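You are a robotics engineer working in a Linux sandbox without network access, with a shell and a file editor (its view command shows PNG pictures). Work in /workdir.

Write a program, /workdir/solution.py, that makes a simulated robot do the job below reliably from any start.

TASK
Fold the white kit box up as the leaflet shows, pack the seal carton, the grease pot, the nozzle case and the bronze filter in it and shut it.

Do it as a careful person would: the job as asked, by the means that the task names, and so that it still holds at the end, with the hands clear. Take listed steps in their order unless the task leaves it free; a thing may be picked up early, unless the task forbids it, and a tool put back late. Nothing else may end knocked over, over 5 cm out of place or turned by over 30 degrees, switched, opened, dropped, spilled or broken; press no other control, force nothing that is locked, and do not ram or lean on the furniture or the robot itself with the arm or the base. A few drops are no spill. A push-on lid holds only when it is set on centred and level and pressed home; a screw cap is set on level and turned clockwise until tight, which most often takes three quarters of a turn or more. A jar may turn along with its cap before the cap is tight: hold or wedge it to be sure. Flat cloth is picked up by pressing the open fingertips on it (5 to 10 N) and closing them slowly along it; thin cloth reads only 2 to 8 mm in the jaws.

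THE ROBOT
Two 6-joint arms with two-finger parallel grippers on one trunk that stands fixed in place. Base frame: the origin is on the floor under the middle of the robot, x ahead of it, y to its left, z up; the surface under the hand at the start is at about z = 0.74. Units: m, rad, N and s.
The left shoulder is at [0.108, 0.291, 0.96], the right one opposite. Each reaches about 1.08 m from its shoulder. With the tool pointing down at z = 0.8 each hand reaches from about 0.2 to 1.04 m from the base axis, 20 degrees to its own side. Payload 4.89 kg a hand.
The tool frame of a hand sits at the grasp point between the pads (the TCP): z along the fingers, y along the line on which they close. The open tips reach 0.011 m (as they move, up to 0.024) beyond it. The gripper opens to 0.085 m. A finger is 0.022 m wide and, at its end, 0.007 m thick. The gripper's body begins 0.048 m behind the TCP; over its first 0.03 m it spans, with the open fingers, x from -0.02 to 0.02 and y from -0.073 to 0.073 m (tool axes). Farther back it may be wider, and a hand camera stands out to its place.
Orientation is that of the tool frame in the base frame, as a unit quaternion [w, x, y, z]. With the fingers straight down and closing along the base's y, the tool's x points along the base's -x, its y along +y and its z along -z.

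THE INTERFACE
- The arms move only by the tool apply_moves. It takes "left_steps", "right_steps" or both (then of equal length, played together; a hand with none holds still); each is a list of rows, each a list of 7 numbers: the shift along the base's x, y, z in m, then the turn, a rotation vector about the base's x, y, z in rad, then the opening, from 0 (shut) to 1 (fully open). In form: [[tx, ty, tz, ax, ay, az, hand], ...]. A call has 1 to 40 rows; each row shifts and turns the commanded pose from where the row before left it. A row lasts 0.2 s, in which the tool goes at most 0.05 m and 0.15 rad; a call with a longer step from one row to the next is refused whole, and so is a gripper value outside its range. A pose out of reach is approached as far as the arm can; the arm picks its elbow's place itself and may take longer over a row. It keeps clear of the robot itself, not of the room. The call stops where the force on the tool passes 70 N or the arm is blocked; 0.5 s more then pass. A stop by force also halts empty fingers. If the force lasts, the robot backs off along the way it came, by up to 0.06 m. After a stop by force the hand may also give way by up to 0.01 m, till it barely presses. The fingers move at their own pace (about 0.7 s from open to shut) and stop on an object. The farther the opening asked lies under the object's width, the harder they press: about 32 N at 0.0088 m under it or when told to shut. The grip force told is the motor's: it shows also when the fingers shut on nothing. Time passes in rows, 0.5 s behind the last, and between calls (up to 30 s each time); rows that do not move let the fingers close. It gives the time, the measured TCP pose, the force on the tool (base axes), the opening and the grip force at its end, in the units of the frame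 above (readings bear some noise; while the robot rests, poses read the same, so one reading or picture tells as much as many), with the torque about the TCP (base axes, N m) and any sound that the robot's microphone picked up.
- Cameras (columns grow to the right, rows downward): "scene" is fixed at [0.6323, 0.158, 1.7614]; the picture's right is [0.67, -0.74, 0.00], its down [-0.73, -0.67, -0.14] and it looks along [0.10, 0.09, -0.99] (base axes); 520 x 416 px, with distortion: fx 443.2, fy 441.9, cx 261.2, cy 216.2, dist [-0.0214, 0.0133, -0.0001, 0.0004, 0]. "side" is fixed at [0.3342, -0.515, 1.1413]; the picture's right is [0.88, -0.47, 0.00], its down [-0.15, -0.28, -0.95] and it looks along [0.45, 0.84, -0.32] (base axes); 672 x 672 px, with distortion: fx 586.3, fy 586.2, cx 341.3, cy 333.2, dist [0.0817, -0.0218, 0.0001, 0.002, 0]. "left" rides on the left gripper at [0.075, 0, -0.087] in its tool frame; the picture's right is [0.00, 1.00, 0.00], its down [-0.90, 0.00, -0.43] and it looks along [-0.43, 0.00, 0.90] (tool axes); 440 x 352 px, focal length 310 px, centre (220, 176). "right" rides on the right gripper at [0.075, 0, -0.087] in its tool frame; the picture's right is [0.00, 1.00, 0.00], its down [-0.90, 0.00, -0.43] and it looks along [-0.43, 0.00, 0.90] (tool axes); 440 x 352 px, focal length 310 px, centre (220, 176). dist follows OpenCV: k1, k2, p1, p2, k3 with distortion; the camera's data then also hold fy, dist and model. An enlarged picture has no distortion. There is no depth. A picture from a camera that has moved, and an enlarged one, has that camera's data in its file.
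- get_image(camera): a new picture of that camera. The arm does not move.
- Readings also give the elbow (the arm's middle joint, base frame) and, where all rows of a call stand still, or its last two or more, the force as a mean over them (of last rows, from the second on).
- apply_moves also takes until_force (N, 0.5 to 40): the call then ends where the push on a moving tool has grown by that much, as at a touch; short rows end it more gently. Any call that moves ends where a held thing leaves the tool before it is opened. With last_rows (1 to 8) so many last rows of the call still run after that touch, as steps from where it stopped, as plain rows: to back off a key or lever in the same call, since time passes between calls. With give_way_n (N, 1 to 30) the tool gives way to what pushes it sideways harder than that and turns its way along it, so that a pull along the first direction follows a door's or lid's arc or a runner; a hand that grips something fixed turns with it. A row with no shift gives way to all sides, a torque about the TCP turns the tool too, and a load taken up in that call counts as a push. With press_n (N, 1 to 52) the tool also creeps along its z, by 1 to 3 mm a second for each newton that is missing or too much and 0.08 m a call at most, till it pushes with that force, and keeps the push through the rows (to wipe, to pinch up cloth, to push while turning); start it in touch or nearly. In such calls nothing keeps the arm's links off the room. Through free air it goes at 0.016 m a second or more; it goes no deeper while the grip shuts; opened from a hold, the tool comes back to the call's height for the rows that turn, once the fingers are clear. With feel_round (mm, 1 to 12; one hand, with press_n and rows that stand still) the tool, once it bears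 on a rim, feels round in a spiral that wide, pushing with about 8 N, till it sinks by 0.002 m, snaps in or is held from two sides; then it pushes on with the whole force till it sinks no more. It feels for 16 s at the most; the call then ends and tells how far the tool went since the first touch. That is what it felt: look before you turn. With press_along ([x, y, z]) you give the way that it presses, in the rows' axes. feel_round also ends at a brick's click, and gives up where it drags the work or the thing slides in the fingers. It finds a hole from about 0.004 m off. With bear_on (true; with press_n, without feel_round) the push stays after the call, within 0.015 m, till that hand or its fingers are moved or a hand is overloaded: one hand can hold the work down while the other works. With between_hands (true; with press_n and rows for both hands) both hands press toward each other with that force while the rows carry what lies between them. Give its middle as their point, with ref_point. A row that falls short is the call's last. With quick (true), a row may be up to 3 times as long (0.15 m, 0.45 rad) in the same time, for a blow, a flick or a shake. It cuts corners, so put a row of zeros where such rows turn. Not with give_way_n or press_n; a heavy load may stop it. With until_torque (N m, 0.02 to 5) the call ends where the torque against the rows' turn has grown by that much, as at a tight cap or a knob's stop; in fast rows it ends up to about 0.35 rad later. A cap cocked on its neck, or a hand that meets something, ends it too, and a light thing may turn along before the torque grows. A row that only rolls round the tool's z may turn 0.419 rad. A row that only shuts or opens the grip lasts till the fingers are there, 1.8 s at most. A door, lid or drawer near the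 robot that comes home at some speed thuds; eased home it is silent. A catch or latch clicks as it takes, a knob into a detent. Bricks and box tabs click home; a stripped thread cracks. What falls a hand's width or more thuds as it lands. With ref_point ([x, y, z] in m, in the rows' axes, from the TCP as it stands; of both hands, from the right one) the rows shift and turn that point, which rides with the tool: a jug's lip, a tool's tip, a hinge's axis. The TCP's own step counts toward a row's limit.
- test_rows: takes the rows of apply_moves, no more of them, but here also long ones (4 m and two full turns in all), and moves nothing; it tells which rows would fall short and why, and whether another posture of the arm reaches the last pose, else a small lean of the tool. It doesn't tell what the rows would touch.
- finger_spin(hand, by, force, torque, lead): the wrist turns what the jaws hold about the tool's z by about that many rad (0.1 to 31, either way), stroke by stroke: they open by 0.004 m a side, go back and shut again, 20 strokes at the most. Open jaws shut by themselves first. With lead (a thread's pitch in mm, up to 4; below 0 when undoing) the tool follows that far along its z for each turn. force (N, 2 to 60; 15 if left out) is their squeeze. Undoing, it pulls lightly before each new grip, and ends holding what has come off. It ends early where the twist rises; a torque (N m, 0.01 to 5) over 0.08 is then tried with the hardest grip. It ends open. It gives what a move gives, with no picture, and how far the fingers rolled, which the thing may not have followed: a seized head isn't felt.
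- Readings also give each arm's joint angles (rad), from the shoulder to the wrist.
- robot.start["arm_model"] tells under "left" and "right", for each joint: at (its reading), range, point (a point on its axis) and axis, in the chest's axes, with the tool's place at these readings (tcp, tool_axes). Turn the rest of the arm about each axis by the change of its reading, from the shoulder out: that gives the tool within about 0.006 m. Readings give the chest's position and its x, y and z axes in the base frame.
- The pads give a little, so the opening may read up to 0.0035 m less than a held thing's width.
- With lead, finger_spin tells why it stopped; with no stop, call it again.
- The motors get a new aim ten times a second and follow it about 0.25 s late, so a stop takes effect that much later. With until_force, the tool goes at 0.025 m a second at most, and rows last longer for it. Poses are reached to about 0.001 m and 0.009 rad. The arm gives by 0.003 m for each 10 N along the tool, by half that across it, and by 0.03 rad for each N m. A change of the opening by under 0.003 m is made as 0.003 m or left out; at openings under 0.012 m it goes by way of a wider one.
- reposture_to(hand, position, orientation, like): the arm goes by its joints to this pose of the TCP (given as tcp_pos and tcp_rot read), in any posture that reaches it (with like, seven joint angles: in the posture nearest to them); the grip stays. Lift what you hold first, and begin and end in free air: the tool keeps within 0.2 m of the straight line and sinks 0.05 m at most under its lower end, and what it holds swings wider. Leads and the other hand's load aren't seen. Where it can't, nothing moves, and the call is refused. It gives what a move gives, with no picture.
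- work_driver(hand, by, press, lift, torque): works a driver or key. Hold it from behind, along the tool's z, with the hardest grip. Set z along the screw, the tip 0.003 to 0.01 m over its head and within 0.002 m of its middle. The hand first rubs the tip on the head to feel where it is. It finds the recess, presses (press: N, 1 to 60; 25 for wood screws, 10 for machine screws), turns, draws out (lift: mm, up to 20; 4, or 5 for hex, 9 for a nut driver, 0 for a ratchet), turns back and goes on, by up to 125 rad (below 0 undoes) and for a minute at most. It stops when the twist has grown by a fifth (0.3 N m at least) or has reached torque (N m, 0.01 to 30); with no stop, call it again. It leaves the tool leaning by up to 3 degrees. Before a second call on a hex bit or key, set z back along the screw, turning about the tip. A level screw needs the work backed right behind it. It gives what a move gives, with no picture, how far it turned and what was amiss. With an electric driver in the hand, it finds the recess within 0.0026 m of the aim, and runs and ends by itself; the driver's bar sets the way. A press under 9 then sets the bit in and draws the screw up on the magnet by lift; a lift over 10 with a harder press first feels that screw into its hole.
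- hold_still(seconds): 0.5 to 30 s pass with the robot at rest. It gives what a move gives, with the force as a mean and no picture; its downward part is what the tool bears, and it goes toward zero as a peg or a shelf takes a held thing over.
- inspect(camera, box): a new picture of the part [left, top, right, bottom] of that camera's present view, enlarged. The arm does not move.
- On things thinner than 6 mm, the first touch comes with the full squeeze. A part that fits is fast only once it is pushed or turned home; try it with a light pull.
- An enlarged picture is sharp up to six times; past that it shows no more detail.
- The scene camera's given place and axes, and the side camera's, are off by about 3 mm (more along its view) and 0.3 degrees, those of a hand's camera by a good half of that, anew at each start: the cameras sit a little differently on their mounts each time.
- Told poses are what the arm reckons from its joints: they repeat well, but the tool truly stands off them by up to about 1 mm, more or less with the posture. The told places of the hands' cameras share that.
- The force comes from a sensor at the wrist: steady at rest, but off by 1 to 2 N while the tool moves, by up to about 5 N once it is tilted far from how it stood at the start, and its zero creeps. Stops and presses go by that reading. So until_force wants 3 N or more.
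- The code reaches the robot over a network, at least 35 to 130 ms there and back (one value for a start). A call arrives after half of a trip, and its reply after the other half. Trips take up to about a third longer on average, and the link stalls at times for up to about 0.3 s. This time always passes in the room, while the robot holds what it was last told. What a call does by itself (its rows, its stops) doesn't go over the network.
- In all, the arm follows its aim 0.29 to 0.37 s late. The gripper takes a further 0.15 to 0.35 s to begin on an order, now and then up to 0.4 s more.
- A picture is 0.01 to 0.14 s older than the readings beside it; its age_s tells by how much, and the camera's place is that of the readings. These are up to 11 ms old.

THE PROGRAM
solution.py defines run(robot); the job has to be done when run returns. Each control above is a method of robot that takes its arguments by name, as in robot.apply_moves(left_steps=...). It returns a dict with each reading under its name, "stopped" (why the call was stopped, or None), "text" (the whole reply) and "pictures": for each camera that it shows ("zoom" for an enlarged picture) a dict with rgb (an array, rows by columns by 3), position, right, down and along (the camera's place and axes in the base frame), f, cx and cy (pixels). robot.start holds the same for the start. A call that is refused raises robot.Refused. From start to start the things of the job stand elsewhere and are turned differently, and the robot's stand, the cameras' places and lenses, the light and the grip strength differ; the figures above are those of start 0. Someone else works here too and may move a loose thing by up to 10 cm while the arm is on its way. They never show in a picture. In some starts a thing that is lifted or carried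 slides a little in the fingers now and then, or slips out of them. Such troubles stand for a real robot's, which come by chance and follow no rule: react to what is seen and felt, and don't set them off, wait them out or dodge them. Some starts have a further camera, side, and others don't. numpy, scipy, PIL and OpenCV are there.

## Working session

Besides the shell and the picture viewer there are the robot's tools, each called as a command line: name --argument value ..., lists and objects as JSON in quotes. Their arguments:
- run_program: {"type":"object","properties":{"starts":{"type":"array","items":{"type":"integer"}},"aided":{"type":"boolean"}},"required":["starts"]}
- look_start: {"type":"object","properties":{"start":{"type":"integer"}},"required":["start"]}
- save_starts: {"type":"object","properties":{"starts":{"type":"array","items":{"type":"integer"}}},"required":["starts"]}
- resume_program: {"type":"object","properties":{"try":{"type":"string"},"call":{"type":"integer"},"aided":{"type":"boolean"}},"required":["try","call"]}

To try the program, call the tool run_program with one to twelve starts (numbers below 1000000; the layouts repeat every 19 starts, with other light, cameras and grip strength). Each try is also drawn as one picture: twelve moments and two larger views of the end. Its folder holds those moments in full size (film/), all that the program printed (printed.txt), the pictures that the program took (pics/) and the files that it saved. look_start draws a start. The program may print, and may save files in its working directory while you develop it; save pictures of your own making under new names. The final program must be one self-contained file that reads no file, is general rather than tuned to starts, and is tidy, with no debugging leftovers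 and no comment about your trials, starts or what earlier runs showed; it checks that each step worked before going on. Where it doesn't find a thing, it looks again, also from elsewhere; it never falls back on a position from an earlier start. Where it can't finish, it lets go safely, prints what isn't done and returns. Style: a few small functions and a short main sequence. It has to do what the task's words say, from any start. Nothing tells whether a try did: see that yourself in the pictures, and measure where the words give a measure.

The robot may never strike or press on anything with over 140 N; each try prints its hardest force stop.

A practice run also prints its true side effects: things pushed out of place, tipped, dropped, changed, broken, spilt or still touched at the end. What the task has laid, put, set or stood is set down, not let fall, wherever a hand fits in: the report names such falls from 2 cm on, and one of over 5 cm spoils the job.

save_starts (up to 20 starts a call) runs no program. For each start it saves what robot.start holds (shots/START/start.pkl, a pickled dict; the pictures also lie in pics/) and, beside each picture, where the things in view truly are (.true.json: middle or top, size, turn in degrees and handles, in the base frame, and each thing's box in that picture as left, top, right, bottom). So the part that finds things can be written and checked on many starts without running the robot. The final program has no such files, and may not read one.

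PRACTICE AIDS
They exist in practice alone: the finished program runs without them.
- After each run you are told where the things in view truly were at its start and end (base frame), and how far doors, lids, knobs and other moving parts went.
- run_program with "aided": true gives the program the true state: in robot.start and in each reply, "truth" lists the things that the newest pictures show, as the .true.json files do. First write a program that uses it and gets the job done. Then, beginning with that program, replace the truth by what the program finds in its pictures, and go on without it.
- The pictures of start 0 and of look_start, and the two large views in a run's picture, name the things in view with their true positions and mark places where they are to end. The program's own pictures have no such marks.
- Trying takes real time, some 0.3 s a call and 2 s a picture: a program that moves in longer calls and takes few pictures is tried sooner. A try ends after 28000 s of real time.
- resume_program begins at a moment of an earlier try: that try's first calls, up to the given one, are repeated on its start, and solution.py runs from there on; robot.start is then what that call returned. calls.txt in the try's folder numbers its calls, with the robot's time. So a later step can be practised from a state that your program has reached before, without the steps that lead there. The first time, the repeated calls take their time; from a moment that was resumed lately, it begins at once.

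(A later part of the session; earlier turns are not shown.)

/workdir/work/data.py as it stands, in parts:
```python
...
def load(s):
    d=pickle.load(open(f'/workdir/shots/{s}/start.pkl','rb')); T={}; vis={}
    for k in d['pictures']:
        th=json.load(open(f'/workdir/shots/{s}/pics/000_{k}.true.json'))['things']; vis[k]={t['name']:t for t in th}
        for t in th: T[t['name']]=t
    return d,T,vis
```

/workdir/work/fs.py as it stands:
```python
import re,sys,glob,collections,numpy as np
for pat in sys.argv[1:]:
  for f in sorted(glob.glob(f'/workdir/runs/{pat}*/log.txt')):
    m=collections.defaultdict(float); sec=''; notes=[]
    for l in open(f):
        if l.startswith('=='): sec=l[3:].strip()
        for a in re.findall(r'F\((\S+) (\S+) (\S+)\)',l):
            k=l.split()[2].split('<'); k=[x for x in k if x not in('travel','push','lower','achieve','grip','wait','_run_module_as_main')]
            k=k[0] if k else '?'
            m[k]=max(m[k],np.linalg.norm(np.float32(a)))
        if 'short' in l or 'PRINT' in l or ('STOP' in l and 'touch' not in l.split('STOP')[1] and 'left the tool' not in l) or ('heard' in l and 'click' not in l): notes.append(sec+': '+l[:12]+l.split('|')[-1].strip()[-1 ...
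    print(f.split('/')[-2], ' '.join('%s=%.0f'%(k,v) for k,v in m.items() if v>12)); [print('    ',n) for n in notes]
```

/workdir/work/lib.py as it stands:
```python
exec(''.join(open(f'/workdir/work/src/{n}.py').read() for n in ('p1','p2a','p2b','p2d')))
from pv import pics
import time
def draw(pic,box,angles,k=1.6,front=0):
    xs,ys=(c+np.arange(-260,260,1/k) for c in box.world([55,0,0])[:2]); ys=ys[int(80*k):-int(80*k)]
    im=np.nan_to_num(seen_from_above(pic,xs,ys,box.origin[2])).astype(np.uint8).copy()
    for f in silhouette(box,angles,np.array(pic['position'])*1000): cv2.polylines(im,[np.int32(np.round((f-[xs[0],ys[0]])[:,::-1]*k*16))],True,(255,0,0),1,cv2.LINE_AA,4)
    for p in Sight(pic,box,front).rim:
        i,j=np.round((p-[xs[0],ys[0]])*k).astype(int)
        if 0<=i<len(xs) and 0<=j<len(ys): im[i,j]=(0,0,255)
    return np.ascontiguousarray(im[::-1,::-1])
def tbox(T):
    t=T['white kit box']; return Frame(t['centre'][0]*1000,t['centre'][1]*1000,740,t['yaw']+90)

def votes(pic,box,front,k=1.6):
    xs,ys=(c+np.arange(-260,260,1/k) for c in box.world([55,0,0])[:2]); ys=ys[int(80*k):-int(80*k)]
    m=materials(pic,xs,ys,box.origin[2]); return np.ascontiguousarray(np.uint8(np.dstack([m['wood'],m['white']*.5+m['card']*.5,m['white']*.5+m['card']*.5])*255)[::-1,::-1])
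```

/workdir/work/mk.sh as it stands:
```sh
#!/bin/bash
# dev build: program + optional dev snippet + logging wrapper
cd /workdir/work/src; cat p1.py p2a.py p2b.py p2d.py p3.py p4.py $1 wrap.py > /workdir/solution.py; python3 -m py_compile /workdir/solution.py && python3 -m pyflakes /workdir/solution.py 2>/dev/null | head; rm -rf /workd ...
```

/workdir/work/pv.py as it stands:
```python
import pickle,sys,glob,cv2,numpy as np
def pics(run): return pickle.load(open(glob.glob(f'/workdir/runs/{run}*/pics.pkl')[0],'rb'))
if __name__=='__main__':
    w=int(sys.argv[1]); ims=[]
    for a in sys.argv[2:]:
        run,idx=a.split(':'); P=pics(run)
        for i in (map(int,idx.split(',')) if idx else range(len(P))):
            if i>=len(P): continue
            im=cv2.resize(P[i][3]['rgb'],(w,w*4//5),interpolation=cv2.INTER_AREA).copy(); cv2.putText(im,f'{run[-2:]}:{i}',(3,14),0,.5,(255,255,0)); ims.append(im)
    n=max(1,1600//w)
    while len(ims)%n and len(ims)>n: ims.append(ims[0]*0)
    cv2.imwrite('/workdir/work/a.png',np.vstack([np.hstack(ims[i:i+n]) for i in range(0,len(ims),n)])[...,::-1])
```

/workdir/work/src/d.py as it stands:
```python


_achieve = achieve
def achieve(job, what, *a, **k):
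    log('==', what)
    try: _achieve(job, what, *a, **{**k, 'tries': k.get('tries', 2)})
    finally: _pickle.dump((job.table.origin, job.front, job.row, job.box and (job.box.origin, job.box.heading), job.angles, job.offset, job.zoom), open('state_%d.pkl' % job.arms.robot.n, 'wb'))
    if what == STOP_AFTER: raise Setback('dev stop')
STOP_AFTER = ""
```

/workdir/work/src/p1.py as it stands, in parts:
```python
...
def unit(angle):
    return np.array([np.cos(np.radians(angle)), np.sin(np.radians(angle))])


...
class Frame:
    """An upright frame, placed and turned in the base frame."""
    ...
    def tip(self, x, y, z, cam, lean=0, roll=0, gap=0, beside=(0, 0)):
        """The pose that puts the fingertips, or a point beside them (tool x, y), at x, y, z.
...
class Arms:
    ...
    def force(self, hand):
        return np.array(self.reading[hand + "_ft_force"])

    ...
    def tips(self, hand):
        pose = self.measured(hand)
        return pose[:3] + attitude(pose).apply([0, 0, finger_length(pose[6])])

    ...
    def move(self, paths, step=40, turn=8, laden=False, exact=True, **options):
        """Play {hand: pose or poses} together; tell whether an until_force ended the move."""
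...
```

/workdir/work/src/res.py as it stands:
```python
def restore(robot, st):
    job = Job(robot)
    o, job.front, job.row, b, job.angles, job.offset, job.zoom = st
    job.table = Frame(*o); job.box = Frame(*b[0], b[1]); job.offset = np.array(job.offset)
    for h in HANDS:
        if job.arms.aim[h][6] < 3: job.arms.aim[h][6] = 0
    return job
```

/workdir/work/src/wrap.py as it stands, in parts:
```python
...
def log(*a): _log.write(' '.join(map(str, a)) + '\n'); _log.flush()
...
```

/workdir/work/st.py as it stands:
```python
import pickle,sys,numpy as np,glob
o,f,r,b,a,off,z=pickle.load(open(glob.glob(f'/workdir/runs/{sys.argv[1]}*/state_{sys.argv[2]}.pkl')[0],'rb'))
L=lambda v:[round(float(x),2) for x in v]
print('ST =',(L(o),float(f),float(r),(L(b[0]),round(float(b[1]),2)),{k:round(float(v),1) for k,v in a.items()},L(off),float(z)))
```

run_program --starts '[20,21,24,25,29,34]' --aided true

```text
start 20: the program ran to its end; ended at 1190 s after 515 calls; force stops 0; side effects: none; picture: runs/064_start20/film.png
truly, at the start (base frame, m): white kit box middle [0.673, 0.153, 0.741], turned -117.0 degrees; seal carton middle [0.888, 0.272, 0.749], turned 16.0 degrees; white kit box inside top [0.674, 0.153, 0.743], turned -117.0 degrees; grease pot middle [0.634, 0.423, 0.75], turned 2.0 degrees; nozzle case middle [0.572, -0.04, 0.749], turned -50.0 degrees; bronze filter middle [0.679, -0.049, 0.751], turned -1.0 degrees; white kit box left front ear middle [0.638, 0.292, 0.741], turned to -0.0 degrees (shut 90.0, open 0.0); green primer bottle middle [0.553, -0.182, 0.777], turned 22.0 degrees; blue flush bottle middle [0.553, -0.124, 0.782], turned 22.0 degrees; yellow oil bottle middle [0.553, -0.24, 0.779], turned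 22.0 degrees; black caddy middle [0.735, -0.24, 0.753], turned 0.0 degrees; white kit box left side middle [0.721, 0.25, 0.741], turned to 0.0 degrees (shut 90.0, open 0.0); purple threadlocker bottle middle [0.553, -0.298, 0.775], turned 22.0 degrees; white kit box wall top middle [0.569, 0.205, 0.741], turned to -0.0 degrees (shut 90.0, open 0.0); white kit box front wall middle [0.592, 0.194, 0.741], turned to -0.0 degrees (shut 90.0, open 0.0); white kit box inner wall middle [0.547, 0.216, 0.741], turned to 0.0 degrees (shut 90.0, open 0.0)
truly, at the end (base frame, m): white kit box middle [0.589, 0.162, 0.741], turned -91.0 degrees; seal carton middle [0.577, 0.195, 0.752], turned 0.0 degrees; white kit box inside top [0.591, 0.162, 0.743], turned -91.0 degrees; grease pot middle [0.631, 0.195, 0.753], turned -44.0 degrees; nozzle case middle [0.577, 0.124, 0.752], turned 178.0 degrees; bronze filter middle [0.636, 0.122, 0.754], turned -2.0 degrees; yellow oil bottle middle [0.553, -0.24, 0.779], turned 22.0 degrees; green primer bottle middle [0.553, -0.182, 0.777], turned 22.0 degrees; purple threadlocker bottle middle [0.553, -0.298, 0.775], turned 22.0 degrees; blue flush bottle middle [0.553, -0.124, 0.782], turned 22.0 degrees; white kit box left front ear middle [0.525, 0.223, 0.763], turned to 89.5 degrees (shut 90.0, open 0.0); red sealant bottle middle [0.553, -0.356, 0.775], turned 22.0 degrees; white kit box left side middle [0.592, 0.249, 0.763], turned to 89.3 degrees (shut 90.0, open 0.0); white kit box left lid wing middle [0.596, 0.243, 0.768], turned to 93.6 degrees (shut 90.0, open 0.0); white kit box wall top middle [0.523, 0.164, 0.785], turned to 90.6 degrees (shut 90.0, open 0.0); white kit box front wall middle [0.52, 0.164, 0.763],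 turned to 89.3 degrees (shut 90.0, open 0.0)
truly, parts that move: white kit box left front ear turns from 90 (shut) to 0 (open) degrees: -0 at the start, -41 to 166.7 on the way, 89.5 at the end; white kit box left side turns from 90 (shut) to 0 (open) degrees: 0 at the start, 0 to 149.6 on the way, 89.3 at the end; white kit box wall top turns from 90 (shut) to 0 (open) degrees: -0 at the start, -1 to 96.4 on the way, 90.6 at the end; white kit box front wall turns from 90 (shut) to 0 (open) degrees: -0 at the start, -0.1 to 89.8 on the way, 89.3 at the end; white kit box inner wall turns from 90 (shut) to 0 (open) degrees: 0 at the start, -0.4 to 102.1 on the way, 88.5 at the end; white kit box right front ear turns from 90 (shut) to 0 (open) degrees: -0 at the start, -27.9 to 169.3 on the way, 89.5 at the end; white kit box right side turns from 90 (shut) to 0 (open) degrees: 0 at the start, 0 to 146.5 on the way, 89.2 at the end; white kit box left back ear turns from 90 (shut) to 0 (open) degrees: 0 at the start, -40.9 to 167.8 on the way, 89.3 at the end
Trouble (set the parts aside): the seal carton is not held squarely.
The box is folded, packed and shut.

start 21: the program ran to its end; ended at 1108 s after 472 calls; force stops 0; side effects: none; picture: runs/064_start21/film.png
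truly, at the start (base frame, m): white kit box middle [0.66, 0.184, 0.741], turned -87.0 degrees; seal carton middle [0.603, 0.348, 0.749], turned 41.0 degrees; white kit box inside top [0.662, 0.184, 0.743], turned -87.0 degrees; grease pot middle [0.544, 0.423, 0.75], turned 160.0 degrees; nozzle case middle [0.755, -0.027, 0.749], turned -154.0 degrees; bronze filter middle [0.603, -0.001, 0.751], turned 156.0 degrees; blue flush bottle middle [0.503, -0.074, 0.782], turned 22.0 degrees; green primer bottle middle [0.503, -0.132, 0.777], turned 22.0 degrees; yellow oil bottle middle [0.503, -0.19, 0.779], turned 22.0 degrees; white kit box left front ear middle [0.561, 0.287, 0.741], turned to -0.0 degrees (shut 90.0, open 0.0); white kit box right front ear middle [0.573, 0.071, 0.741], turned to -0.0 degrees (shut 90.0, open 0.0); white kit box right side middle [0.666, 0.076, 0.741], turned to 0.0 degrees (shut 90.0, open 0.0); black caddy middle [0.685, -0.19, 0.753], turned 0.0 degrees; purple threadlocker bottle middle [0.503, -0.248, 0.775], turned 22.0 degrees; white kit box inner wall middle [0.52, 0.176, 0.741], turned to 0.0 degrees (shut 90.0, open 0.0); white kit box wall top middle [0.545, 0.177, 0.741], turned to -0.0 degrees (shut 90.0, open 0.0)
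truly, at the end (base frame, m): white kit box middle [0.537, 0.159, 0.741], turned -89.0 degrees; seal carton middle [0.517, 0.194, 0.752], turned 1.0 degrees; white kit box inside top [0.538, 0.159, 0.743], turned -89.0 degrees; grease pot middle [0.575, 0.194, 0.753], turned 160.0 degrees; nozzle case middle [0.524, 0.121, 0.752], turned 1.0 degrees; bronze filter middle [0.58, 0.122, 0.754], turned 156.0 degrees; yellow oil bottle middle [0.503, -0.19, 0.779], turned 22.0 degrees; purple threadlocker bottle middle [0.503, -0.248, 0.775], turned 22.0 degrees; green primer bottle middle [0.503, -0.132, 0.777], turned 22.0 degrees; red sealant bottle middle [0.503, -0.306, 0.775], turned 22.0 degrees; blue flush bottle middle [0.503, -0.074, 0.782], turned 22.0 degrees; white kit box left lid wing middle [0.54, 0.24, 0.769], turned to 93.2 degrees (shut 90.0, open 0.0); white kit box left side middle [0.536, 0.245, 0.763], turned to 89.8 degrees (shut 90.0, open 0.0); white kit box left front ear middle [0.47, 0.218, 0.763], turned to 89.5 degrees (shut 90.0, open 0.0); white kit box wall top middle [0.471, 0.158, 0.784], turned to 91.1 degrees (shut 90.0, open 0.0); white kit box lid flap middle [0.479, 0.158, 0.768], turned to 86.6 degrees (shut 90.0, open 0.0)
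truly, parts that move: white kit box left front ear turns from 90 (shut) to 0 (open) degrees: -0 at the start, -43.1 to 170.9 on the way, 89.5 at the end; white kit box right front ear turns from 90 (shut) to 0 (open) degrees: -0 at the start, -44.1 to 167.2 on the way, 89.5 at the end; white kit box right side turns from 90 (shut) to 0 (open) degrees: 0 at the start, 0 to 150.4 on the way, 89.8 at the end; white kit box inner wall turns from 90 (shut) to 0 (open) degrees: 0 at the start, 0 to 109.2 on the way, 88 at the end; white kit box wall top turns from 90 (shut) to 0 (open) degrees: -0 at the start, -0.4 to 97.8 on the way, 91.1 at the end; white kit box left side turns from 90 (shut) to 0 (open) degrees: 0 at the start, 0 to 150.1 on the way, 89.8 at the end; white kit box front wall turns from 90 (shut) to 0 (open) degrees: -0 at the start, -0.1 to 89.9 on the way, 89.3 at the end; white kit box left back ear turns from 90 (shut) to 0 (open) degrees: 0 at the start, -43.1 to 170.3 on the way, 89.3 at the end
The box is folded, packed and shut.

start 24: the program ran to its end; ended at 1263 s after 534 calls; force stops 0; side effects: none; picture: runs/064_start24/film.png
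truly, at the start (base frame, m): white kit box middle [0.63, 0.208, 0.741], turned -68.0 degrees; seal carton middle [0.555, 0.422, 0.749], turned 85.0 degrees; white kit box inside top [0.631, 0.209, 0.743], turned -68.0 degrees; grease pot middle [0.678, 0.416, 0.75], turned 35.0 degrees; nozzle case middle [0.505, 0.003, 0.749], turned 152.0 degrees; bronze filter middle [0.575, -0.045, 0.751], turned -18.0 degrees; blue flush bottle middle [0.503, -0.074, 0.782], turned 22.0 degrees; green primer bottle middle [0.503, -0.132, 0.777], turned 22.0 degrees; white kit box left back ear middle [0.673, 0.342, 0.741], turned to 0.0 degrees (shut 90.0, open 0.0); white kit box left side middle [0.589, 0.308, 0.741], turned to 0.0 degrees (shut 90.0, open 0.0); yellow oil bottle middle [0.503, -0.19, 0.779], turned 22.0 degrees; white kit box right front ear middle [0.584, 0.073, 0.741], turned to -0.0 degrees (shut 90.0, open 0.0); white kit box left lid wing middle [0.759, 0.366, 0.741], turned to 0.0 degrees (shut 90.0, open 0.0); black caddy middle [0.685, -0.19, 0.753], turned 0.0 degrees; white kit box left front ear middle [0.503, 0.273, 0.741], turned to -0.0 degrees (shut 90.0, open 0.0); purple threadlocker bottle middle [0.503, -0.248, 0.775], turned 22.0 degrees
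truly, at the end (base frame, m): white kit box middle [0.541, 0.161, 0.741], turned -87.0 degrees; seal carton middle [0.524, 0.194, 0.752], turned 2.0 degrees; white kit box inside top [0.542, 0.161, 0.743], turned -87.0 degrees; grease pot middle [0.58, 0.198, 0.753], turned 38.0 degrees; nozzle case middle [0.532, 0.123, 0.752], turned -177.0 degrees; bronze filter middle [0.589, 0.125, 0.754], turned -45.0 degrees; yellow oil bottle middle [0.503, -0.19, 0.779], turned 22.0 degrees; purple threadlocker bottle middle [0.503, -0.248, 0.775], turned 22.0 degrees; red sealant bottle middle [0.503, -0.306, 0.775], turned 22.0 degrees; green primer bottle middle [0.503, -0.132, 0.777], turned 22.0 degrees; blue flush bottle middle [0.503, -0.074, 0.782], turned 22.0 degrees; white kit box left lid wing middle [0.541, 0.242, 0.768], turned to 93.1 degrees (shut 90.0, open 0.0); white kit box left side middle [0.537, 0.247, 0.763], turned to 89.4 degrees (shut 90.0, open 0.0); white kit box left front ear middle [0.472, 0.217, 0.763], turned to 89.5 degrees (shut 90.0, open 0.0); white kit box wall top middle [0.475, 0.158, 0.784], turned to 91.7 degrees (shut 90.0, open 0.0); white kit box lid flap middle [0.483, 0.158, 0.767], turned to 86.4 degrees (shut 90.0, open 0.0)
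truly, parts that move: white kit box left back ear turns from 90 (shut) to 0 (open) degrees: 0 at the start, -48.9 to 168.7 on the way, 89.3 at the end; white kit box left side turns from 90 (shut) to 0 (open) degrees: 0 at the start, 0 to 151.6 on the way, 89.4 at the end; white kit box right front ear turns from 90 (shut) to 0 (open) degrees: -0 at the start, -43.4 to 169.9 on the way, 89.5 at the end; white kit box left lid wing turns from 90 (shut) to 0 (open) degrees: 0 at the start, 0 to 172 on the way, 93.1 at the end; white kit box left front ear turns from 90 (shut) to 0 (open) degrees: -0 at the start, -48.9 to 168.3 on the way, 89.5 at the end; white kit box wall top turns from 90 (shut) to 0 (open) degrees: -0 at the start, -1 to 94.8 on the way, 91.7 at the end; white kit box front wall turns from 90 (shut) to 0 (open) degrees: -0 at the start, -0.1 to 89.8 on the way, 89.3 at the end; white kit box inner wall turns from 90 (shut) to 0 (open) degrees: 0 at the start, -0.5 to 101.2 on the way, 87.3 at the end
The box is folded, packed and shut.

start 25: the program ran to its end; ended at 454 s after 195 calls; force stops 1, the hardest at 70 N; side effects: none; picture: runs/064_start25/film.png
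truly, at the start (base frame, m): white kit box middle [0.507, 0.195, 0.741], turned -90.0 degrees; seal carton middle [0.558, 0.423, 0.749], turned 97.0 degrees; white kit box inside top [0.509, 0.195, 0.743], turned -90.0 degrees; grease pot middle [0.456, 0.372, 0.75], turned 35.0 degrees; nozzle case middle [0.618, 0.023, 0.749], turned -130.0 degrees; bronze filter middle [0.458, 0.002, 0.751], turned -62.0 degrees; blue flush bottle middle [0.453, -0.074, 0.782], turned 22.0 degrees; green primer bottle middle [0.453, -0.132, 0.777], turned 22.0 degrees; yellow oil bottle middle [0.453, -0.19, 0.779], turned 22.0 degrees; black caddy middle [0.635, -0.19, 0.753], turned 0.0 degrees; white kit box left front ear middle [0.414, 0.302, 0.741], turned to -0.0 degrees (shut 90.0, open 0.0); white kit box right back ear middle [0.598, 0.088, 0.741], turned to 0.0 degrees (shut 90.0, open 0.0); white kit box right side middle [0.508, 0.087, 0.741], turned to 0.0 degrees (shut 90.0, open 0.0); white kit box left side middle [0.506, 0.303, 0.741], turned to 0.0 degrees (shut 90.0, open 0.0); purple threadlocker bottle middle [0.453, -0.248, 0.775], turned 22.0 degrees; white kit box right front ear middle [0.415, 0.086, 0.741], turned to -0.0 degrees (shut 90.0, open 0.0)
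truly, at the end (base frame, m): white kit box middle [0.488, 0.197, 0.741], turned -72.0 degrees; seal carton middle [0.444, 0.453, 0.749], turned 90.0 degrees; white kit box inside top [0.49, 0.197, 0.743], turned -72.0 degrees; grease pot middle [0.524, 0.457, 0.75], turned 66.0 degrees; nozzle case middle [0.603, 0.455, 0.749], turned -90.0 degrees; bronze filter middle [0.682, 0.457, 0.751], turned -77.0 degrees; yellow oil bottle middle [0.453, -0.19, 0.779], turned 22.0 degrees; purple threadlocker bottle middle [0.453, -0.248, 0.775], turned 22.0 degrees; green primer bottle middle [0.453, -0.132, 0.777], turned 22.0 degrees; red sealant bottle middle [0.453, -0.306, 0.775], turned 22.0 degrees; white kit box left side middle [0.462, 0.28, 0.763], turned to 89.2 degrees (shut 90.0, open 0.0); white kit box left back ear middle [0.542, 0.316, 0.763], turned to -24.3 degrees (shut 90.0, open 0.0); white kit box left front ear middle [0.372, 0.262, 0.763], turned to -24.3 degrees (shut 90.0, open 0.0); blue flush bottle middle [0.453, -0.074, 0.782], turned 22.0 degrees; black caddy middle [0.635, -0.19, 0.753], turned 0.0 degrees; white kit box left lid wing middle [0.628, 0.345, 0.742], turned to 0.2 degrees (shut 90.0, open 0.0)
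truly, parts that move: white kit box left front ear turns from 90 (shut) to 0 (open) degrees: -0 at the start, -47.8 to 0.2 on the way, -24.3 at the end; white kit box right back ear turns from 90 (shut) to 0 (open) degrees: 0 at the start, -42.2 to 0.2 on the way, -20.7 at the end; white kit box right side turns from 90 (shut) to 0 (open) degrees: 0 at the start, 0 to 149.9 on the way, 89.1 at the end; white kit box left side turns from 90 (shut) to 0 (open) degrees: 0 at the start, 0 to 151.3 on the way, 89.2 at the end; white kit box right front ear turns from 90 (shut) to 0 (open) degrees: -0 at the start, -42.3 to 94.3 on the way, 50.2 at the end; white kit box left back ear turns from 90 (shut) to 0 (open) degrees: 0 at the start, -47.7 to 0.5 on the way, -24.3 at the end; white kit box front wall turns from 90 (shut) to 0 (open) degrees: -0 at the start, -0 to 0.1 on the way, -0 at the end; white kit box wall top turns from 90 (shut) to 0 (open) degrees: -0 at the start, -0 to 0.4 on the way, 0.4 at the end
Trouble (fold the right ears in): stopped in row 10 (left hand): the force on the tool passed its limit at 70 N (the readings are from after the stop); the commanded pose is now the measured one.
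Trouble (fold the right ears in): the box does not look as it should.
Trouble (fold the right ears in): the box does not look as it should.
Not done: fold the right ears in, and all that follows it.

start 29: the program ran to its end; ended at 1235 s after 532 calls; force stops 0; side effects: none; picture: runs/064_start29/film.png
truly, at the start (base frame, m): white kit box middle [0.595, 0.221, 0.741], turned -111.0 degrees; seal carton middle [0.552, 0.472, 0.749], turned 57.0 degrees; white kit box inside top [0.597, 0.22, 0.743], turned -111.0 degrees; grease pot middle [0.425, 0.298, 0.75], turned -54.0 degrees; nozzle case middle [0.675, 0.017, 0.749], turned 176.0 degrees; bronze filter middle [0.473, 0.016, 0.751], turned -85.0 degrees; blue flush bottle middle [0.453, -0.074, 0.782], turned 22.0 degrees; black caddy middle [0.635, -0.19, 0.753], turned 0.0 degrees; green primer bottle middle [0.453, -0.132, 0.777], turned 22.0 degrees; yellow oil bottle middle [0.453, -0.19, 0.779], turned 22.0 degrees; white kit box right back ear middle [0.64, 0.088, 0.741], turned to 0.0 degrees (shut 90.0, open 0.0); white kit box right lid wing middle [0.727, 0.065, 0.741], turned to 0.0 degrees (shut 90.0, open 0.0); purple threadlocker bottle middle [0.453, -0.248, 0.775], turned 22.0 degrees; white kit box right side middle [0.556, 0.12, 0.741], turned to 0.0 degrees (shut 90.0, open 0.0); red sealant bottle middle [0.453, -0.306, 0.775], turned 22.0 degrees; white kit box right front ear middle [0.47, 0.154, 0.741], turned to -0.0 degrees (shut 90.0, open 0.0)
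truly, at the end (base frame, m): white kit box middle [0.499, 0.163, 0.741], turned -92.0 degrees; seal carton middle [0.482, 0.199, 0.752], turned -1.0 degrees; white kit box inside top [0.501, 0.163, 0.743], turned -92.0 degrees; grease pot middle [0.54, 0.197, 0.753], turned -41.0 degrees; nozzle case middle [0.488, 0.127, 0.752], turned 179.0 degrees; bronze filter middle [0.544, 0.125, 0.754], turned -58.0 degrees; yellow oil bottle middle [0.453, -0.19, 0.779], turned 22.0 degrees; purple threadlocker bottle middle [0.453, -0.248, 0.775], turned 22.0 degrees; green primer bottle middle [0.453, -0.132, 0.777], turned 22.0 degrees; red sealant bottle middle [0.453, -0.306, 0.775], turned 22.0 degrees; white kit box left lid wing middle [0.506, 0.244, 0.77], turned to 93.3 degrees (shut 90.0, open 0.0); white kit box left side middle [0.502, 0.249, 0.763], turned to 89.2 degrees (shut 90.0, open 0.0); blue flush bottle middle [0.453, -0.074, 0.782], turned 22.0 degrees; white kit box left front ear middle [0.435, 0.224, 0.763], turned to 89.5 degrees (shut 90.0, open 0.0); black caddy middle [0.635, -0.19, 0.753], turned 0.0 degrees; white kit box wall top middle [0.433, 0.165, 0.784], turned to 91.4 degrees (shut 90.0, open 0.0)
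truly, parts that move: white kit box right back ear turns from 90 (shut) to 0 (open) degrees: 0 at the start, -44.2 to 167.9 on the way, 89.5 at the end; white kit box right lid wing turns from 90 (shut) to 0 (open) degrees: 0 at the start, 0 to 172 on the way, 95.7 at the end; white kit box right side turns from 90 (shut) to 0 (open) degrees: 0 at the start, 0 to 150.4 on the way, 89.2 at the end; white kit box right front ear turns from 90 (shut) to 0 (open) degrees: -0 at the start, -44.2 to 168.1 on the way, 89.5 at the end; white kit box inner wall turns from 90 (shut) to 0 (open) degrees: 0 at the start, -0.2 to 102.3 on the way, 87.7 at the end; white kit box left front ear turns from 90 (shut) to 0 (open) degrees: -0 at the start, -41.1 to 171.7 on the way, 89.5 at the end; white kit box wall top turns from 90 (shut) to 0 (open) degrees: -0 at the start, -0.7 to 93.3 on the way, 91.4 at the end; white kit box front wall turns from 90 (shut) to 0 (open) degrees: -0 at the start, -0.1 to 89.8 on the way, 89.3 at the end
Trouble (fold the right wing up): the flap slipped off the fingers.
The box is folded, packed and shut.

start 34: the program ran to its end; ended at 416 s after 173 calls; force stops 0; side effects: none; picture: runs/064_start34/film.png
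truly, at the start (base frame, m): white kit box middle [0.724, 0.149, 0.741], turned -57.0 degrees; seal carton middle [0.624, 0.361, 0.749], turned -20.0 degrees; white kit box inside top [0.725, 0.149, 0.743], turned -57.0 degrees; grease pot middle [0.753, 0.409, 0.75], turned -43.0 degrees; nozzle case middle [0.707, -0.032, 0.751], turned 66.0 degrees; bronze filter middle [0.82, -0.014, 0.751], turned -148.0 degrees; blue flush bottle middle [0.603, -0.074, 0.782], turned 22.0 degrees; green primer bottle middle [0.603, -0.132, 0.777], turned 22.0 degrees; yellow oil bottle middle [0.603, -0.19, 0.779], turned 22.0 degrees; purple threadlocker bottle middle [0.603, -0.248, 0.775], turned 22.0 degrees; black caddy middle [0.785, -0.19, 0.753], turned 0.0 degrees; white kit box right front ear middle [0.705, 0.007, 0.741], turned to -0.0 degrees (shut 90.0, open 0.0); white kit box inner wall middle [0.606, 0.073, 0.741], turned to -0.0 degrees (shut 90.0, open 0.0); red sealant bottle middle [0.603, -0.306, 0.775], turned 22.0 degrees; white kit box wall top middle [0.627, 0.086, 0.741], turned to -0.0 degrees (shut 90.0, open 0.0); white kit box front wall middle [0.648, 0.099, 0.741], turned to -0.0 degrees (shut 90.0, open 0.0)
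truly, at the end (base frame, m): white kit box middle [0.633, 0.161, 0.742], turned -87.0 degrees; seal carton middle [0.675, 0.452, 0.749], turned 89.0 degrees; white kit box inside top [0.635, 0.161, 0.743], turned -87.0 degrees; grease pot middle [0.594, 0.455, 0.75], turned 2.0 degrees; nozzle case middle [0.838, 0.454, 0.749], turned 90.0 degrees; bronze filter middle [0.757, 0.457, 0.751], turned -102.0 degrees; yellow oil bottle middle [0.603, -0.19, 0.779], turned 22.0 degrees; purple threadlocker bottle middle [0.603, -0.248, 0.775], turned 22.0 degrees; white kit box left front ear middle [0.536, 0.265, 0.742], turned to 0.2 degrees (shut 90.0, open 0.0); green primer bottle middle [0.603, -0.132, 0.777], turned 22.0 degrees; red sealant bottle middle [0.603, -0.306, 0.775], turned 22.0 degrees; blue flush bottle middle [0.603, -0.074, 0.782], turned 22.0 degrees; white kit box left side middle [0.628, 0.269, 0.741], turned to -0.0 degrees (shut 90.0, open 0.0); white kit box inner wall middle [0.493, 0.155, 0.742], turned to -0.0 degrees (shut 90.0, open 0.0); white kit box wall top middle [0.518, 0.156, 0.742], turned to -0.0 degrees (shut 90.0, open 0.0); white kit box front wall middle [0.543, 0.157, 0.742], turned to 0.1 degrees (shut 90.0, open 0.0)
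truly, parts that move: white kit box right front ear turns from 90 (shut) to 0 (open) degrees: -0 at the start, -0 to 0.1 on the way, 0.1 at the end; white kit box inner wall turns from 90 (shut) to 0 (open) degrees: -0 at the start, -0 to -0 on the way, -0 at the end; white kit box wall top turns from 90 (shut) to 0 (open) degrees: -0 at the start, -0 to -0 on the way, -0 at the end; white kit box front wall turns from 90 (shut) to 0 (open) degrees: -0 at the start, -0 to 0.1 on the way, 0.1 at the end; white kit box left front ear turns from 90 (shut) to 0 (open) degrees: -0 at the start, -0 to 0.3 on the way, 0.2 at the end; white kit box left side turns from 90 (shut) to 0 (open) degrees: 0 at the start, 0 to 0 on the way, -0 at the end; white kit box left back ear turns from 90 (shut) to 0 (open) degrees: 0 at the start, 0 to 0.8 on the way, 0.7 at the end; white kit box left lid wing turns from 90 (shut) to 0 (open) degrees: 0 at the start, 0 to 0.1 on the way, 0 at the end
Not done: slide the blank into place, and all that follows it.
```

```bash
cd /workdir/work; python3 fs.py 064 | grep -v PRINT
```

```text
064_start20 slide_blank=13 hold_down=33 peel=19 fold_side=19 fold_wing=24 shut_lid=22
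064_start21 slide_blank=14 hold_down=32 peel=18 fold_side=21 fold_wing=23 shut_lid=23
064_start24 slide_blank=14 hold_down=32 peel=18 fold_side=20 fold_wing=25 raise_lid=14 shut_lid=21
064_start25 slide_blank=14 hold_down=31 peel=18 fold_side=21
     fold the right ears in: 155 378s folRS=90 LS=89 box=(488,197,18,t0) STOP:stopped in row 10 (left hand): the force on the tool passed its limit at 70 N (the readings are from after the
064_start29 slide_blank=14 hold_down=32 peel=18 fold_side=20 fold_wing=24 shut_lid=23
064_start34 slide_blank=13
```

```bash
cd /workdir/work; sed -n '/== fold the right ears/,$p' ../runs/064_start25/log.txt | grep -v "chart\|PIC" | cut -c1-170 | head -24; W=150 ./lg 064_start34 "== slide" 30; W=150 ./lg 064_start29 "== fold the right wing" 14; W=150 ./lg 064_start29 "== fold the right ears" 14
```

```text
== fold the right ears in
143 351s travel<view<look L(-92 76 259.7)F(1 -1 1)g85 R(-45 -389 219.1)F(0 -0 -1)g0 | 
   fit 1.00 e0 (494.2 168.1 -0.11) {'right front ear': -21}
145 354s travel<view<look L(59 75 258.9)F(1 0 1)g85 R(-45 -390 220.1)F(1 -0 -0)g0 | 
   fit 0.98 e0 (494.1 168.8 -0.19) {'right side': 89, 'right back ear': -21}
147 360s travel<take_hold<fold_ears L(-0 44 125.4)F(1 0 0)g42 R(-96 -134 88.3)F(1 -0 -0)g0 | 
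148 361s touch<hold_down<take_hold L(-2 43 35.2)F(1 -0 1)g42 | 
149 365s lower<touch<hold_down L(-1 42 5.6)F(0 -1 2)g42 |  STOP:touch
150 366s hold_down<take_hold<fold_ears L(-0 43 5.0)F(-3 -3 31)g44 | 
151 368s fold_ears<achieve<achieve R(-96 -135 10.7)F(0 -0 -0)g0 | 
152 372s fold_ears<achieve<achieve R(-77 -49 12.1)F(-8 6 0)g0 | RS=94 RFE=94 box=(520,169,15,t0)
153 373s fold_ears<achieve<achieve R(-136 -26 65.0)F(0 -1 -1)g0 | RS=89 RFE=50
154 376s fold_ears<achieve<achieve R(31 -148 11.0)F(0 -0 -0)g0 | 
155 378s fold_ears<achieve<achieve R(52 -106 11.8)F(-0 -0 -0)g0 | RS=90 LS=89 box=(488,197,18,t0) STOP:stopped in row 10 (left hand): the force on the tool passed its lim
PRINT Trouble (fold the right ears in): stopped in row 10 (left hand): the force on the tool passed its limit at 70 N (the readings are from after the stop); the commande
156 380s travel<lift<let_go L(10 17 118.6)F(1 -1 0)g41 R(51 -105 121.0)F(0 -0 -1)g0 | RS=89
157 386s travel<view<look L(-64 72 259.5)F(1 -1 -0)g85 R(-166 -385 219.7)F(0 0 -0)g0 | 
   fit 0.00 e6844 (494.1 168.8 -0.19) {'right front ear': 80}
166 402s travel<view<look L(-83 77 258.1)F(1 -1 1)g85 R(-165 -385 219.3)F(0 0 -1)g0 | 
   fit 0.00 e0 (486.0 198.0 18.00) {'right front ear': 86}
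   fit 0.00 e370 (489.1 188.5 18.00) {'right front ear': 80}
   fit 0.00 e34 (482.9 207.5 18.00) {'right front ear': 1}
   fit 0.00 e50 (476.5 194.9 18.00) {'right front ear': 84}
   fit 0.00 e0 (495.5 201.1 18.00) {'right front ear': 29}
== slide the blank into place
   fit 1.00 e0 (722.8 147.0 32.59) {}
79 207s slide_blank L(17 98 6.0)F(4 -1 11)g0 R(-51 -80 6.4)F(3 -1 10)g0 | LBE=1 box=(664,156,15,t0)
   fit 0.75 e2594 (623.6 158.7 13.38) {}
   fit 1.00 e7 (661.2 155.3 15.04) {}
   fit 1.00 e7 (661.2 155.3 15.04) {}
   fit 1.00 e7 (661.2 155.3 15.04) {}
   fit 1.00 e7 (661.2 155.3 15.04) {}
   fit 1.00 e7 (661.2 155.3 15.04) {}
97 245s slide_blank L(8 94 5.9)F(2 -1 12)g0 R(-10 -95 6.6)F(4 -0 8)g0 | box=(646,160,8,t0)
   fit 1.00 e0 (644.4 159.4 8.15) {}
106 266s slide_blank L(4 94 6.2)F(1 -2 11)g0 R(8 -97 6.6)F(4 1 8)g0 | box=(638,161,5,t0)
   fit 1.00 e0 (637.2 160.5 5.06) {}
115 286s slide_blank L(2 93 6.1)F(1 0 12)g0 R(14 -96 6.3)F(4 2 8)g0 | box=(636,161,4,t0)
   fit 1.00 e0 (634.8 160.7 4.00) {}
124 306s slide_blank L(0 94 5.7)F(-1 1 12)g0 R(16 -96 6.4)F(4 1 8)g0 | 
   fit 1.00 e0 (634.4 160.1 3.86) {}
133 326s slide_blank L(1 92 6.0)F(-3 -1 12)g0 R(17 -97 6.5)F(4 1 8)g0 | box=(635,162,4,t0)
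   fit 1.00 e0 (633.8 160.4 3.25) {}
142 346s slide_blank L(-1 93 5.9)F(-3 1 13)g0 R(19 -96 6.4)F(4 -0 9)g0 | 
   fit 1.00 e0 (633.8 160.9 2.97) {}
151 366s slide_blank L(1 93 5.9)F(1 -0 11)g0 R(20 -96 6.5)F(4 2 8)g0 | box=(634,162,3,t0)
   fit 1.00 e0 (633.1 160.8 2.80) {}
160 387s slide_blank L(0 93 6.0)F(-2 1 13)g0 R(20 -96 6.4)F(4 1 8)g0 | 
   fit 1.00 e0 (632.6 161.0 2.62) {}
169 407s slide_blank L(0 92 6.0)F(-2 1 12)g0 R(20 -96 6.8)F(4 1 7)g0 | 
   fit 1.00 e0 (632.3 160.3 2.48) {}
PRINT Not done: slide the blank into place, and all that follows it.
173 416s travel L(-172 208 220.1)F(0 -0 -0)g0 R(-203 -371 221.7)F(-0 0 -0)g0 | 
== fold the right wing up
   fit 1.00 e0 (498.4 161.0 -1.86) {'right wing': 2}
300 698s hold_down<take_hold<fold_wing L(169 45 4.0)F(-4 -1 29)g44 | 
301 699s push<peel<fold_wing R(168 -132 20.6)F(-1 1 0)g0 | 
302 702s lower<peel<fold_wing R(168 -131 -0.7)F(-1 0 1)g0 |  STOP:touch
303 703s push<peel<fold_wing R(170 -122 -0.7)F(-2 -2 2)g0 | 
304 704s push<peel<fold_wing R(171 -120 -0.7)F(-3 -12 4)g0 | 
305 705s push<peel<fold_wing R(171 -120 -0.6)F(-2 -15 4)g0 | box=(497,162,-2,t0)
306 706s push<peel<fold_wing R(171 -120 -0.6)F(-0 -15 2)g0 | 
307 707s push<peel<fold_wing R(171 -120 -0.6)F(-1 -14 0)g0 | 
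308 708s push<peel<fold_wing R(171 -120 1.9)F(0 -13 0)g0 | RW=4
309 709s push<peel<fold_wing R(171 -119 4.9)F(0 -13 -0)g0 | RW=9
310 710s push<peel<fold_wing R(170 -114 11.0)F(-2 1 -0)g0 | RW=-0 box=(497,163,-2,t0)
PRINT Trouble (fold the right wing up): the flap slipped off the fingers.
== fold the right ears in
   fit 0.97 e0 (495.6 160.2 -2.25) {'right front ear': -24}
   fit 0.98 e0 (495.4 161.0 -2.27) {'right side': 89, 'right back ear': -23}
209 496s hold_down<take_hold<fold_ears L(3 44 4.4)F(-4 -1 30)g44 | 
210 497s fold_ears R(-94 -133 10.7)F(-1 1 0)g0 | 
211 500s fold_ears R(-33 -66 11.4)F(-2 2 0)g0 | RS=85 RFE=168
212 502s fold_ears R(-98 -59 64.5)F(-1 1 -0)g0 | RFE=87
213 505s fold_ears R(95 -134 11.3)F(-2 1 -0)g0 | 
214 508s fold_ears R(34 -67 11.3)F(-1 2 -0)g0 | RBE=168
215 510s fold_ears R(99 -60 64.4)F(-2 1 -0)g0 | RBE=87 RS=84
216 512s fold_ears R(1 -116 23.9)F(-2 0 0)g0 | 
217 515s fold_ears R(1 -117 24.4)F(-1 1 0)g0 | RS=90 box=(494,161,-2,t0)
   fit 1.00 e7 (495.4 161.2 -2.39) {'right front ear': 79}
   fit 0.98 e0 (495.4 161.1 -2.25) {'right side': 90, 'right back ear': 86}
```

```bash
cd /workdir/work; ls ../runs/064_start25/film; cp $(ls ../runs/064_start25/film/* | sed -n 10p) a.png; grep -n "^15[3-6] " ../runs/064_start25/calls.txt
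```

```text
00_0s.png
01_27s.png
02_52s.png
03_85s.png
04_105s.png
05_140s.png
06_175s.png
07_226s.png
08_272s.png
09_344s.png
10_396s.png
11_454s.png
153:153 373.4 s apply_moves
154:154 375.7 s apply_moves
155:155 378.1 s apply_moves
156:156 379.8 s apply_moves
```

```bash
cd /workdir/work; ls ../runs/064_start25/state*; grep "box=" ../runs/064_start25/log.txt | sed -n '1,200p' | grep -o "^[0-9]* \|box=.*" | paste - - | tail -8 | head -5; (cat src/res.py; python3 st.py 064_start25 142; cat <<'E'
def dev(robot):
    job = restore(robot, ST); job.box = box = Frame(494.1, 168.8, job.table.origin[2], -0.19); arms = job.arms
    hand, s, end = "right", -1, -1
    def at(along, inward, z): return box.tip(end * (66 + along), s * (86.5 - inward), z, 90 * s)
    def arc(*angles): return [at(*38 * unit(a), 11 + np.interp(a, [0, 70, 103, 138], [0, 3, 3, 1])) for a in angles]
    for a in (-30, -10, 10, 30, 50, 70, 90, 110, 125, 151):
        arms.move({hand: arc(a)}, step=15); log('   left', arms.tips('left').round(1), arms.force('left'))
E
) > src/d.py; ./mk.sh d.py
```

```text
../runs/064_start25/state_114.pkl
../runs/064_start25/state_142.pkl
../runs/064_start25/state_194.pkl
../runs/064_start25/state_71.pkl
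../runs/064_start25/state_82.pkl
97 	box=(493,169,0,t0)
108 	box=(494,171,0,t0)
109 	box=(494,170,0,t0)
126 	box=(494,169,0,t0)
136 	box=(495,168,0,t0)
```

resume_program --try "064_start25" --call 151 --aided true

```text
start 25: the program ran to its end; ended at 377 s after 10 calls; force stops 0; side effects: kit box is still touched; kit box right front ear is still touched; picture: runs/065_start25/film.png
truly, at the start (base frame, m): white kit box middle [0.507, 0.195, 0.741], turned -90.0 degrees; seal carton middle [0.558, 0.423, 0.749], turned 97.0 degrees; white kit box inside top [0.509, 0.195, 0.743], turned -90.0 degrees; grease pot middle [0.456, 0.372, 0.75], turned 35.0 degrees; nozzle case middle [0.618, 0.023, 0.749], turned -130.0 degrees; bronze filter middle [0.458, 0.002, 0.751], turned -62.0 degrees; blue flush bottle middle [0.453, -0.074, 0.782], turned 22.0 degrees; green primer bottle middle [0.453, -0.132, 0.777], turned 22.0 degrees; yellow oil bottle middle [0.453, -0.19, 0.779], turned 22.0 degrees; black caddy middle [0.635, -0.19, 0.753], turned 0.0 degrees; white kit box left front ear middle [0.414, 0.302, 0.741], turned to -0.0 degrees (shut 90.0, open 0.0); white kit box right back ear middle [0.598, 0.088, 0.741], turned to 0.0 degrees (shut 90.0, open 0.0); white kit box right side middle [0.508, 0.087, 0.741], turned to 0.0 degrees (shut 90.0, open 0.0); white kit box left side middle [0.506, 0.303, 0.741], turned to 0.0 degrees (shut 90.0, open 0.0); purple threadlocker bottle middle [0.453, -0.248, 0.775], turned 22.0 degrees; white kit box right front ear middle [0.415, 0.086, 0.741], turned to -0.0 degrees (shut 90.0, open 0.0)
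truly, at the end (base frame, m): white kit box middle [0.495, 0.169, 0.741], turned -90.0 degrees; seal carton middle [0.444, 0.453, 0.749], turned 90.0 degrees; white kit box inside top [0.497, 0.169, 0.743], turned -90.0 degrees; grease pot middle [0.524, 0.457, 0.75], turned 66.0 degrees; nozzle case middle [0.603, 0.455, 0.749], turned -90.0 degrees; bronze filter middle [0.682, 0.457, 0.751], turned -77.0 degrees; white kit box right front ear middle [0.456, 0.085, 0.763], turned to 169.1 degrees (shut 90.0, open 0.0); white kit box left side middle [0.495, 0.255, 0.763], turned to 89.7 degrees (shut 90.0, open 0.0); white kit box right side middle [0.495, 0.08, 0.763], turned to 83.6 degrees (shut 90.0, open 0.0); white kit box front wall middle [0.404, 0.169, 0.742], turned to 0.1 degrees (shut 90.0, open 0.0); white kit box left back ear middle [0.583, 0.265, 0.763], turned to -24.3 degrees (shut 90.0, open 0.0); white kit box left front ear middle [0.405, 0.267, 0.763], turned to -24.3 degrees (shut 90.0, open 0.0); white kit box back wall middle [0.586, 0.169, 0.741], turned to 0.1 degrees (shut 90.0, open 0.0); white kit box wall top middle [0.379, 0.169, 0.742], turned to -0.0 degrees (shut 90.0, open 0.0); white kit box right back ear middle [0.583, 0.071, 0.762], turned to -20.7 degrees (shut 90.0, open 0.0); white kit box inner wall middle [0.355, 0.169, 0.742], turned to -0.0 degrees (shut 90.0, open 0.0)
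truly, parts that move: white kit box left front ear turns from 90 (shut) to 0 (open) degrees: -0 at the start, -47.8 to 0.2 on the way, -24.3 at the end; white kit box right back ear turns from 90 (shut) to 0 (open) degrees: 0 at the start, -42.2 to 0.2 on the way, -20.7 at the end; white kit box right side turns from 90 (shut) to 0 (open) degrees: 0 at the start, 0 to 149.9 on the way, 83.6 at the end; white kit box left side turns from 90 (shut) to 0 (open) degrees: 0 at the start, 0 to 151.3 on the way, 89.7 at the end; white kit box right front ear turns from 90 (shut) to 0 (open) degrees: -0 at the start, -42.3 to 169.1 on the way, 169.1 at the end; white kit box left back ear turns from 90 (shut) to 0 (open) degrees: 0 at the start, -47.7 to 0.5 on the way, -24.3 at the end; white kit box front wall turns from 90 (shut) to 0 (open) degrees: -0 at the start, -0 to 0.1 on the way, 0.1 at the end; white kit box wall top turns from 90 (shut) to 0 (open) degrees: -0 at the start, -0 to -0 on the way, -0 at the end
```

```bash
cd /workdir/work; W=150 ./lg 065 "" 50
```

```text
1 369s dev R(-100 -105 10.7)F(0 -1 -1)g0 | LS=90 RFE=-8 LBE=-24 LFE=-24 RS=89 box=(495,169,0,t0) carton=(444,453,9,y90,t0) pot=(524,457,10,y66,t0) cas
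   left [494.9 211.4 744.9] [-2.7 -3.2 31.2]
2 370s dev R(-104 -93 11.0)F(1 -1 -1)g0 | RFE=10 RS=90
   left [494.9 211.4 744.9] [-2.3 -3.3 30.5]
3 371s dev R(-104 -80 11.3)F(-0 -2 -1)g0 | RFE=31 RBE=-21
   left [494.9 211.4 744.9] [-2.1 -2.9 30.9]
4 372s dev R(-99 -68 12.0)F(-1 -1 -1)g0 | RFE=53 RS=92
   left [494.9 211.4 744.9] [-2.1 -3.3 30.4]
5 372s dev R(-91 -57 12.7)F(-1 -1 -1)g0 | RFE=73
   left [494.9 211.4 744.9] [-2.2 -2.9 31. ]
6 373s dev R(-80 -51 14.3)F(-1 -0 -0)g0 | RFE=91 RS=91
   left [494.9 211.4 744.9] [-1.9 -3.  30.8]
7 374s dev R(-66 -48 13.6)F(-1 0 -0)g0 | RFE=114
   left [494.9 211.4 744.9] [-2.2 -2.9 30.7]
8 375s dev R(-53 -50 13.9)F(-0 1 -1)g0 | RFE=132 RS=88
   left [494.9 211.5 744.9] [-2.3 -2.4 30.8]
9 376s dev R(-45 -55 12.7)F(-0 1 -0)g0 | RFE=144
   left [494.9 211.5 744.9] [-2.1 -2.  30.6]
10 377s dev R(-33 -68 12.6)F(0 1 -0)g0 | RFE=169 RS=84
   left [494.9 211.5 744.9] [-2.2 -2.6 31. ]
```

```bash
cd /workdir/work; grep "PIC" ../runs/064_start25/log.txt | sed -n '/^158/,+6p' | cut -c1-60; cat > t1.py <<'E'
exec(open('lib.py').read())
log=print
import pickle
o,f,r,b,a,off,z=pickle.load(open('/workdir/runs/064_start25/state_142.pkl','rb'))
P=pics('064_start25')
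ims=[]
for n in (144,158):
    p=[q for q in P if q[0]==n][0]; box=tbox(p[4]); p=p[3]
    ims+=[draw(p,box,a,1.1,f),votes(p,box,f,1.1)]
cv2.imwrite('a.png',np.hstack(ims)[...,::-1])
E
python3 t1.py
```

```text
158 0s view<look<look_across PIC32 left | 
160 0s view<chart<look PIC33 right | 
162 0s view<chart<look PIC34 left | 
164 0s view<chart<look PIC35 left | 
165 0s look<look_across<ears_in PIC36 scene | 
167 0s view<look<look_across PIC37 left | 
169 0s view<chart<look PIC38 right | 
```

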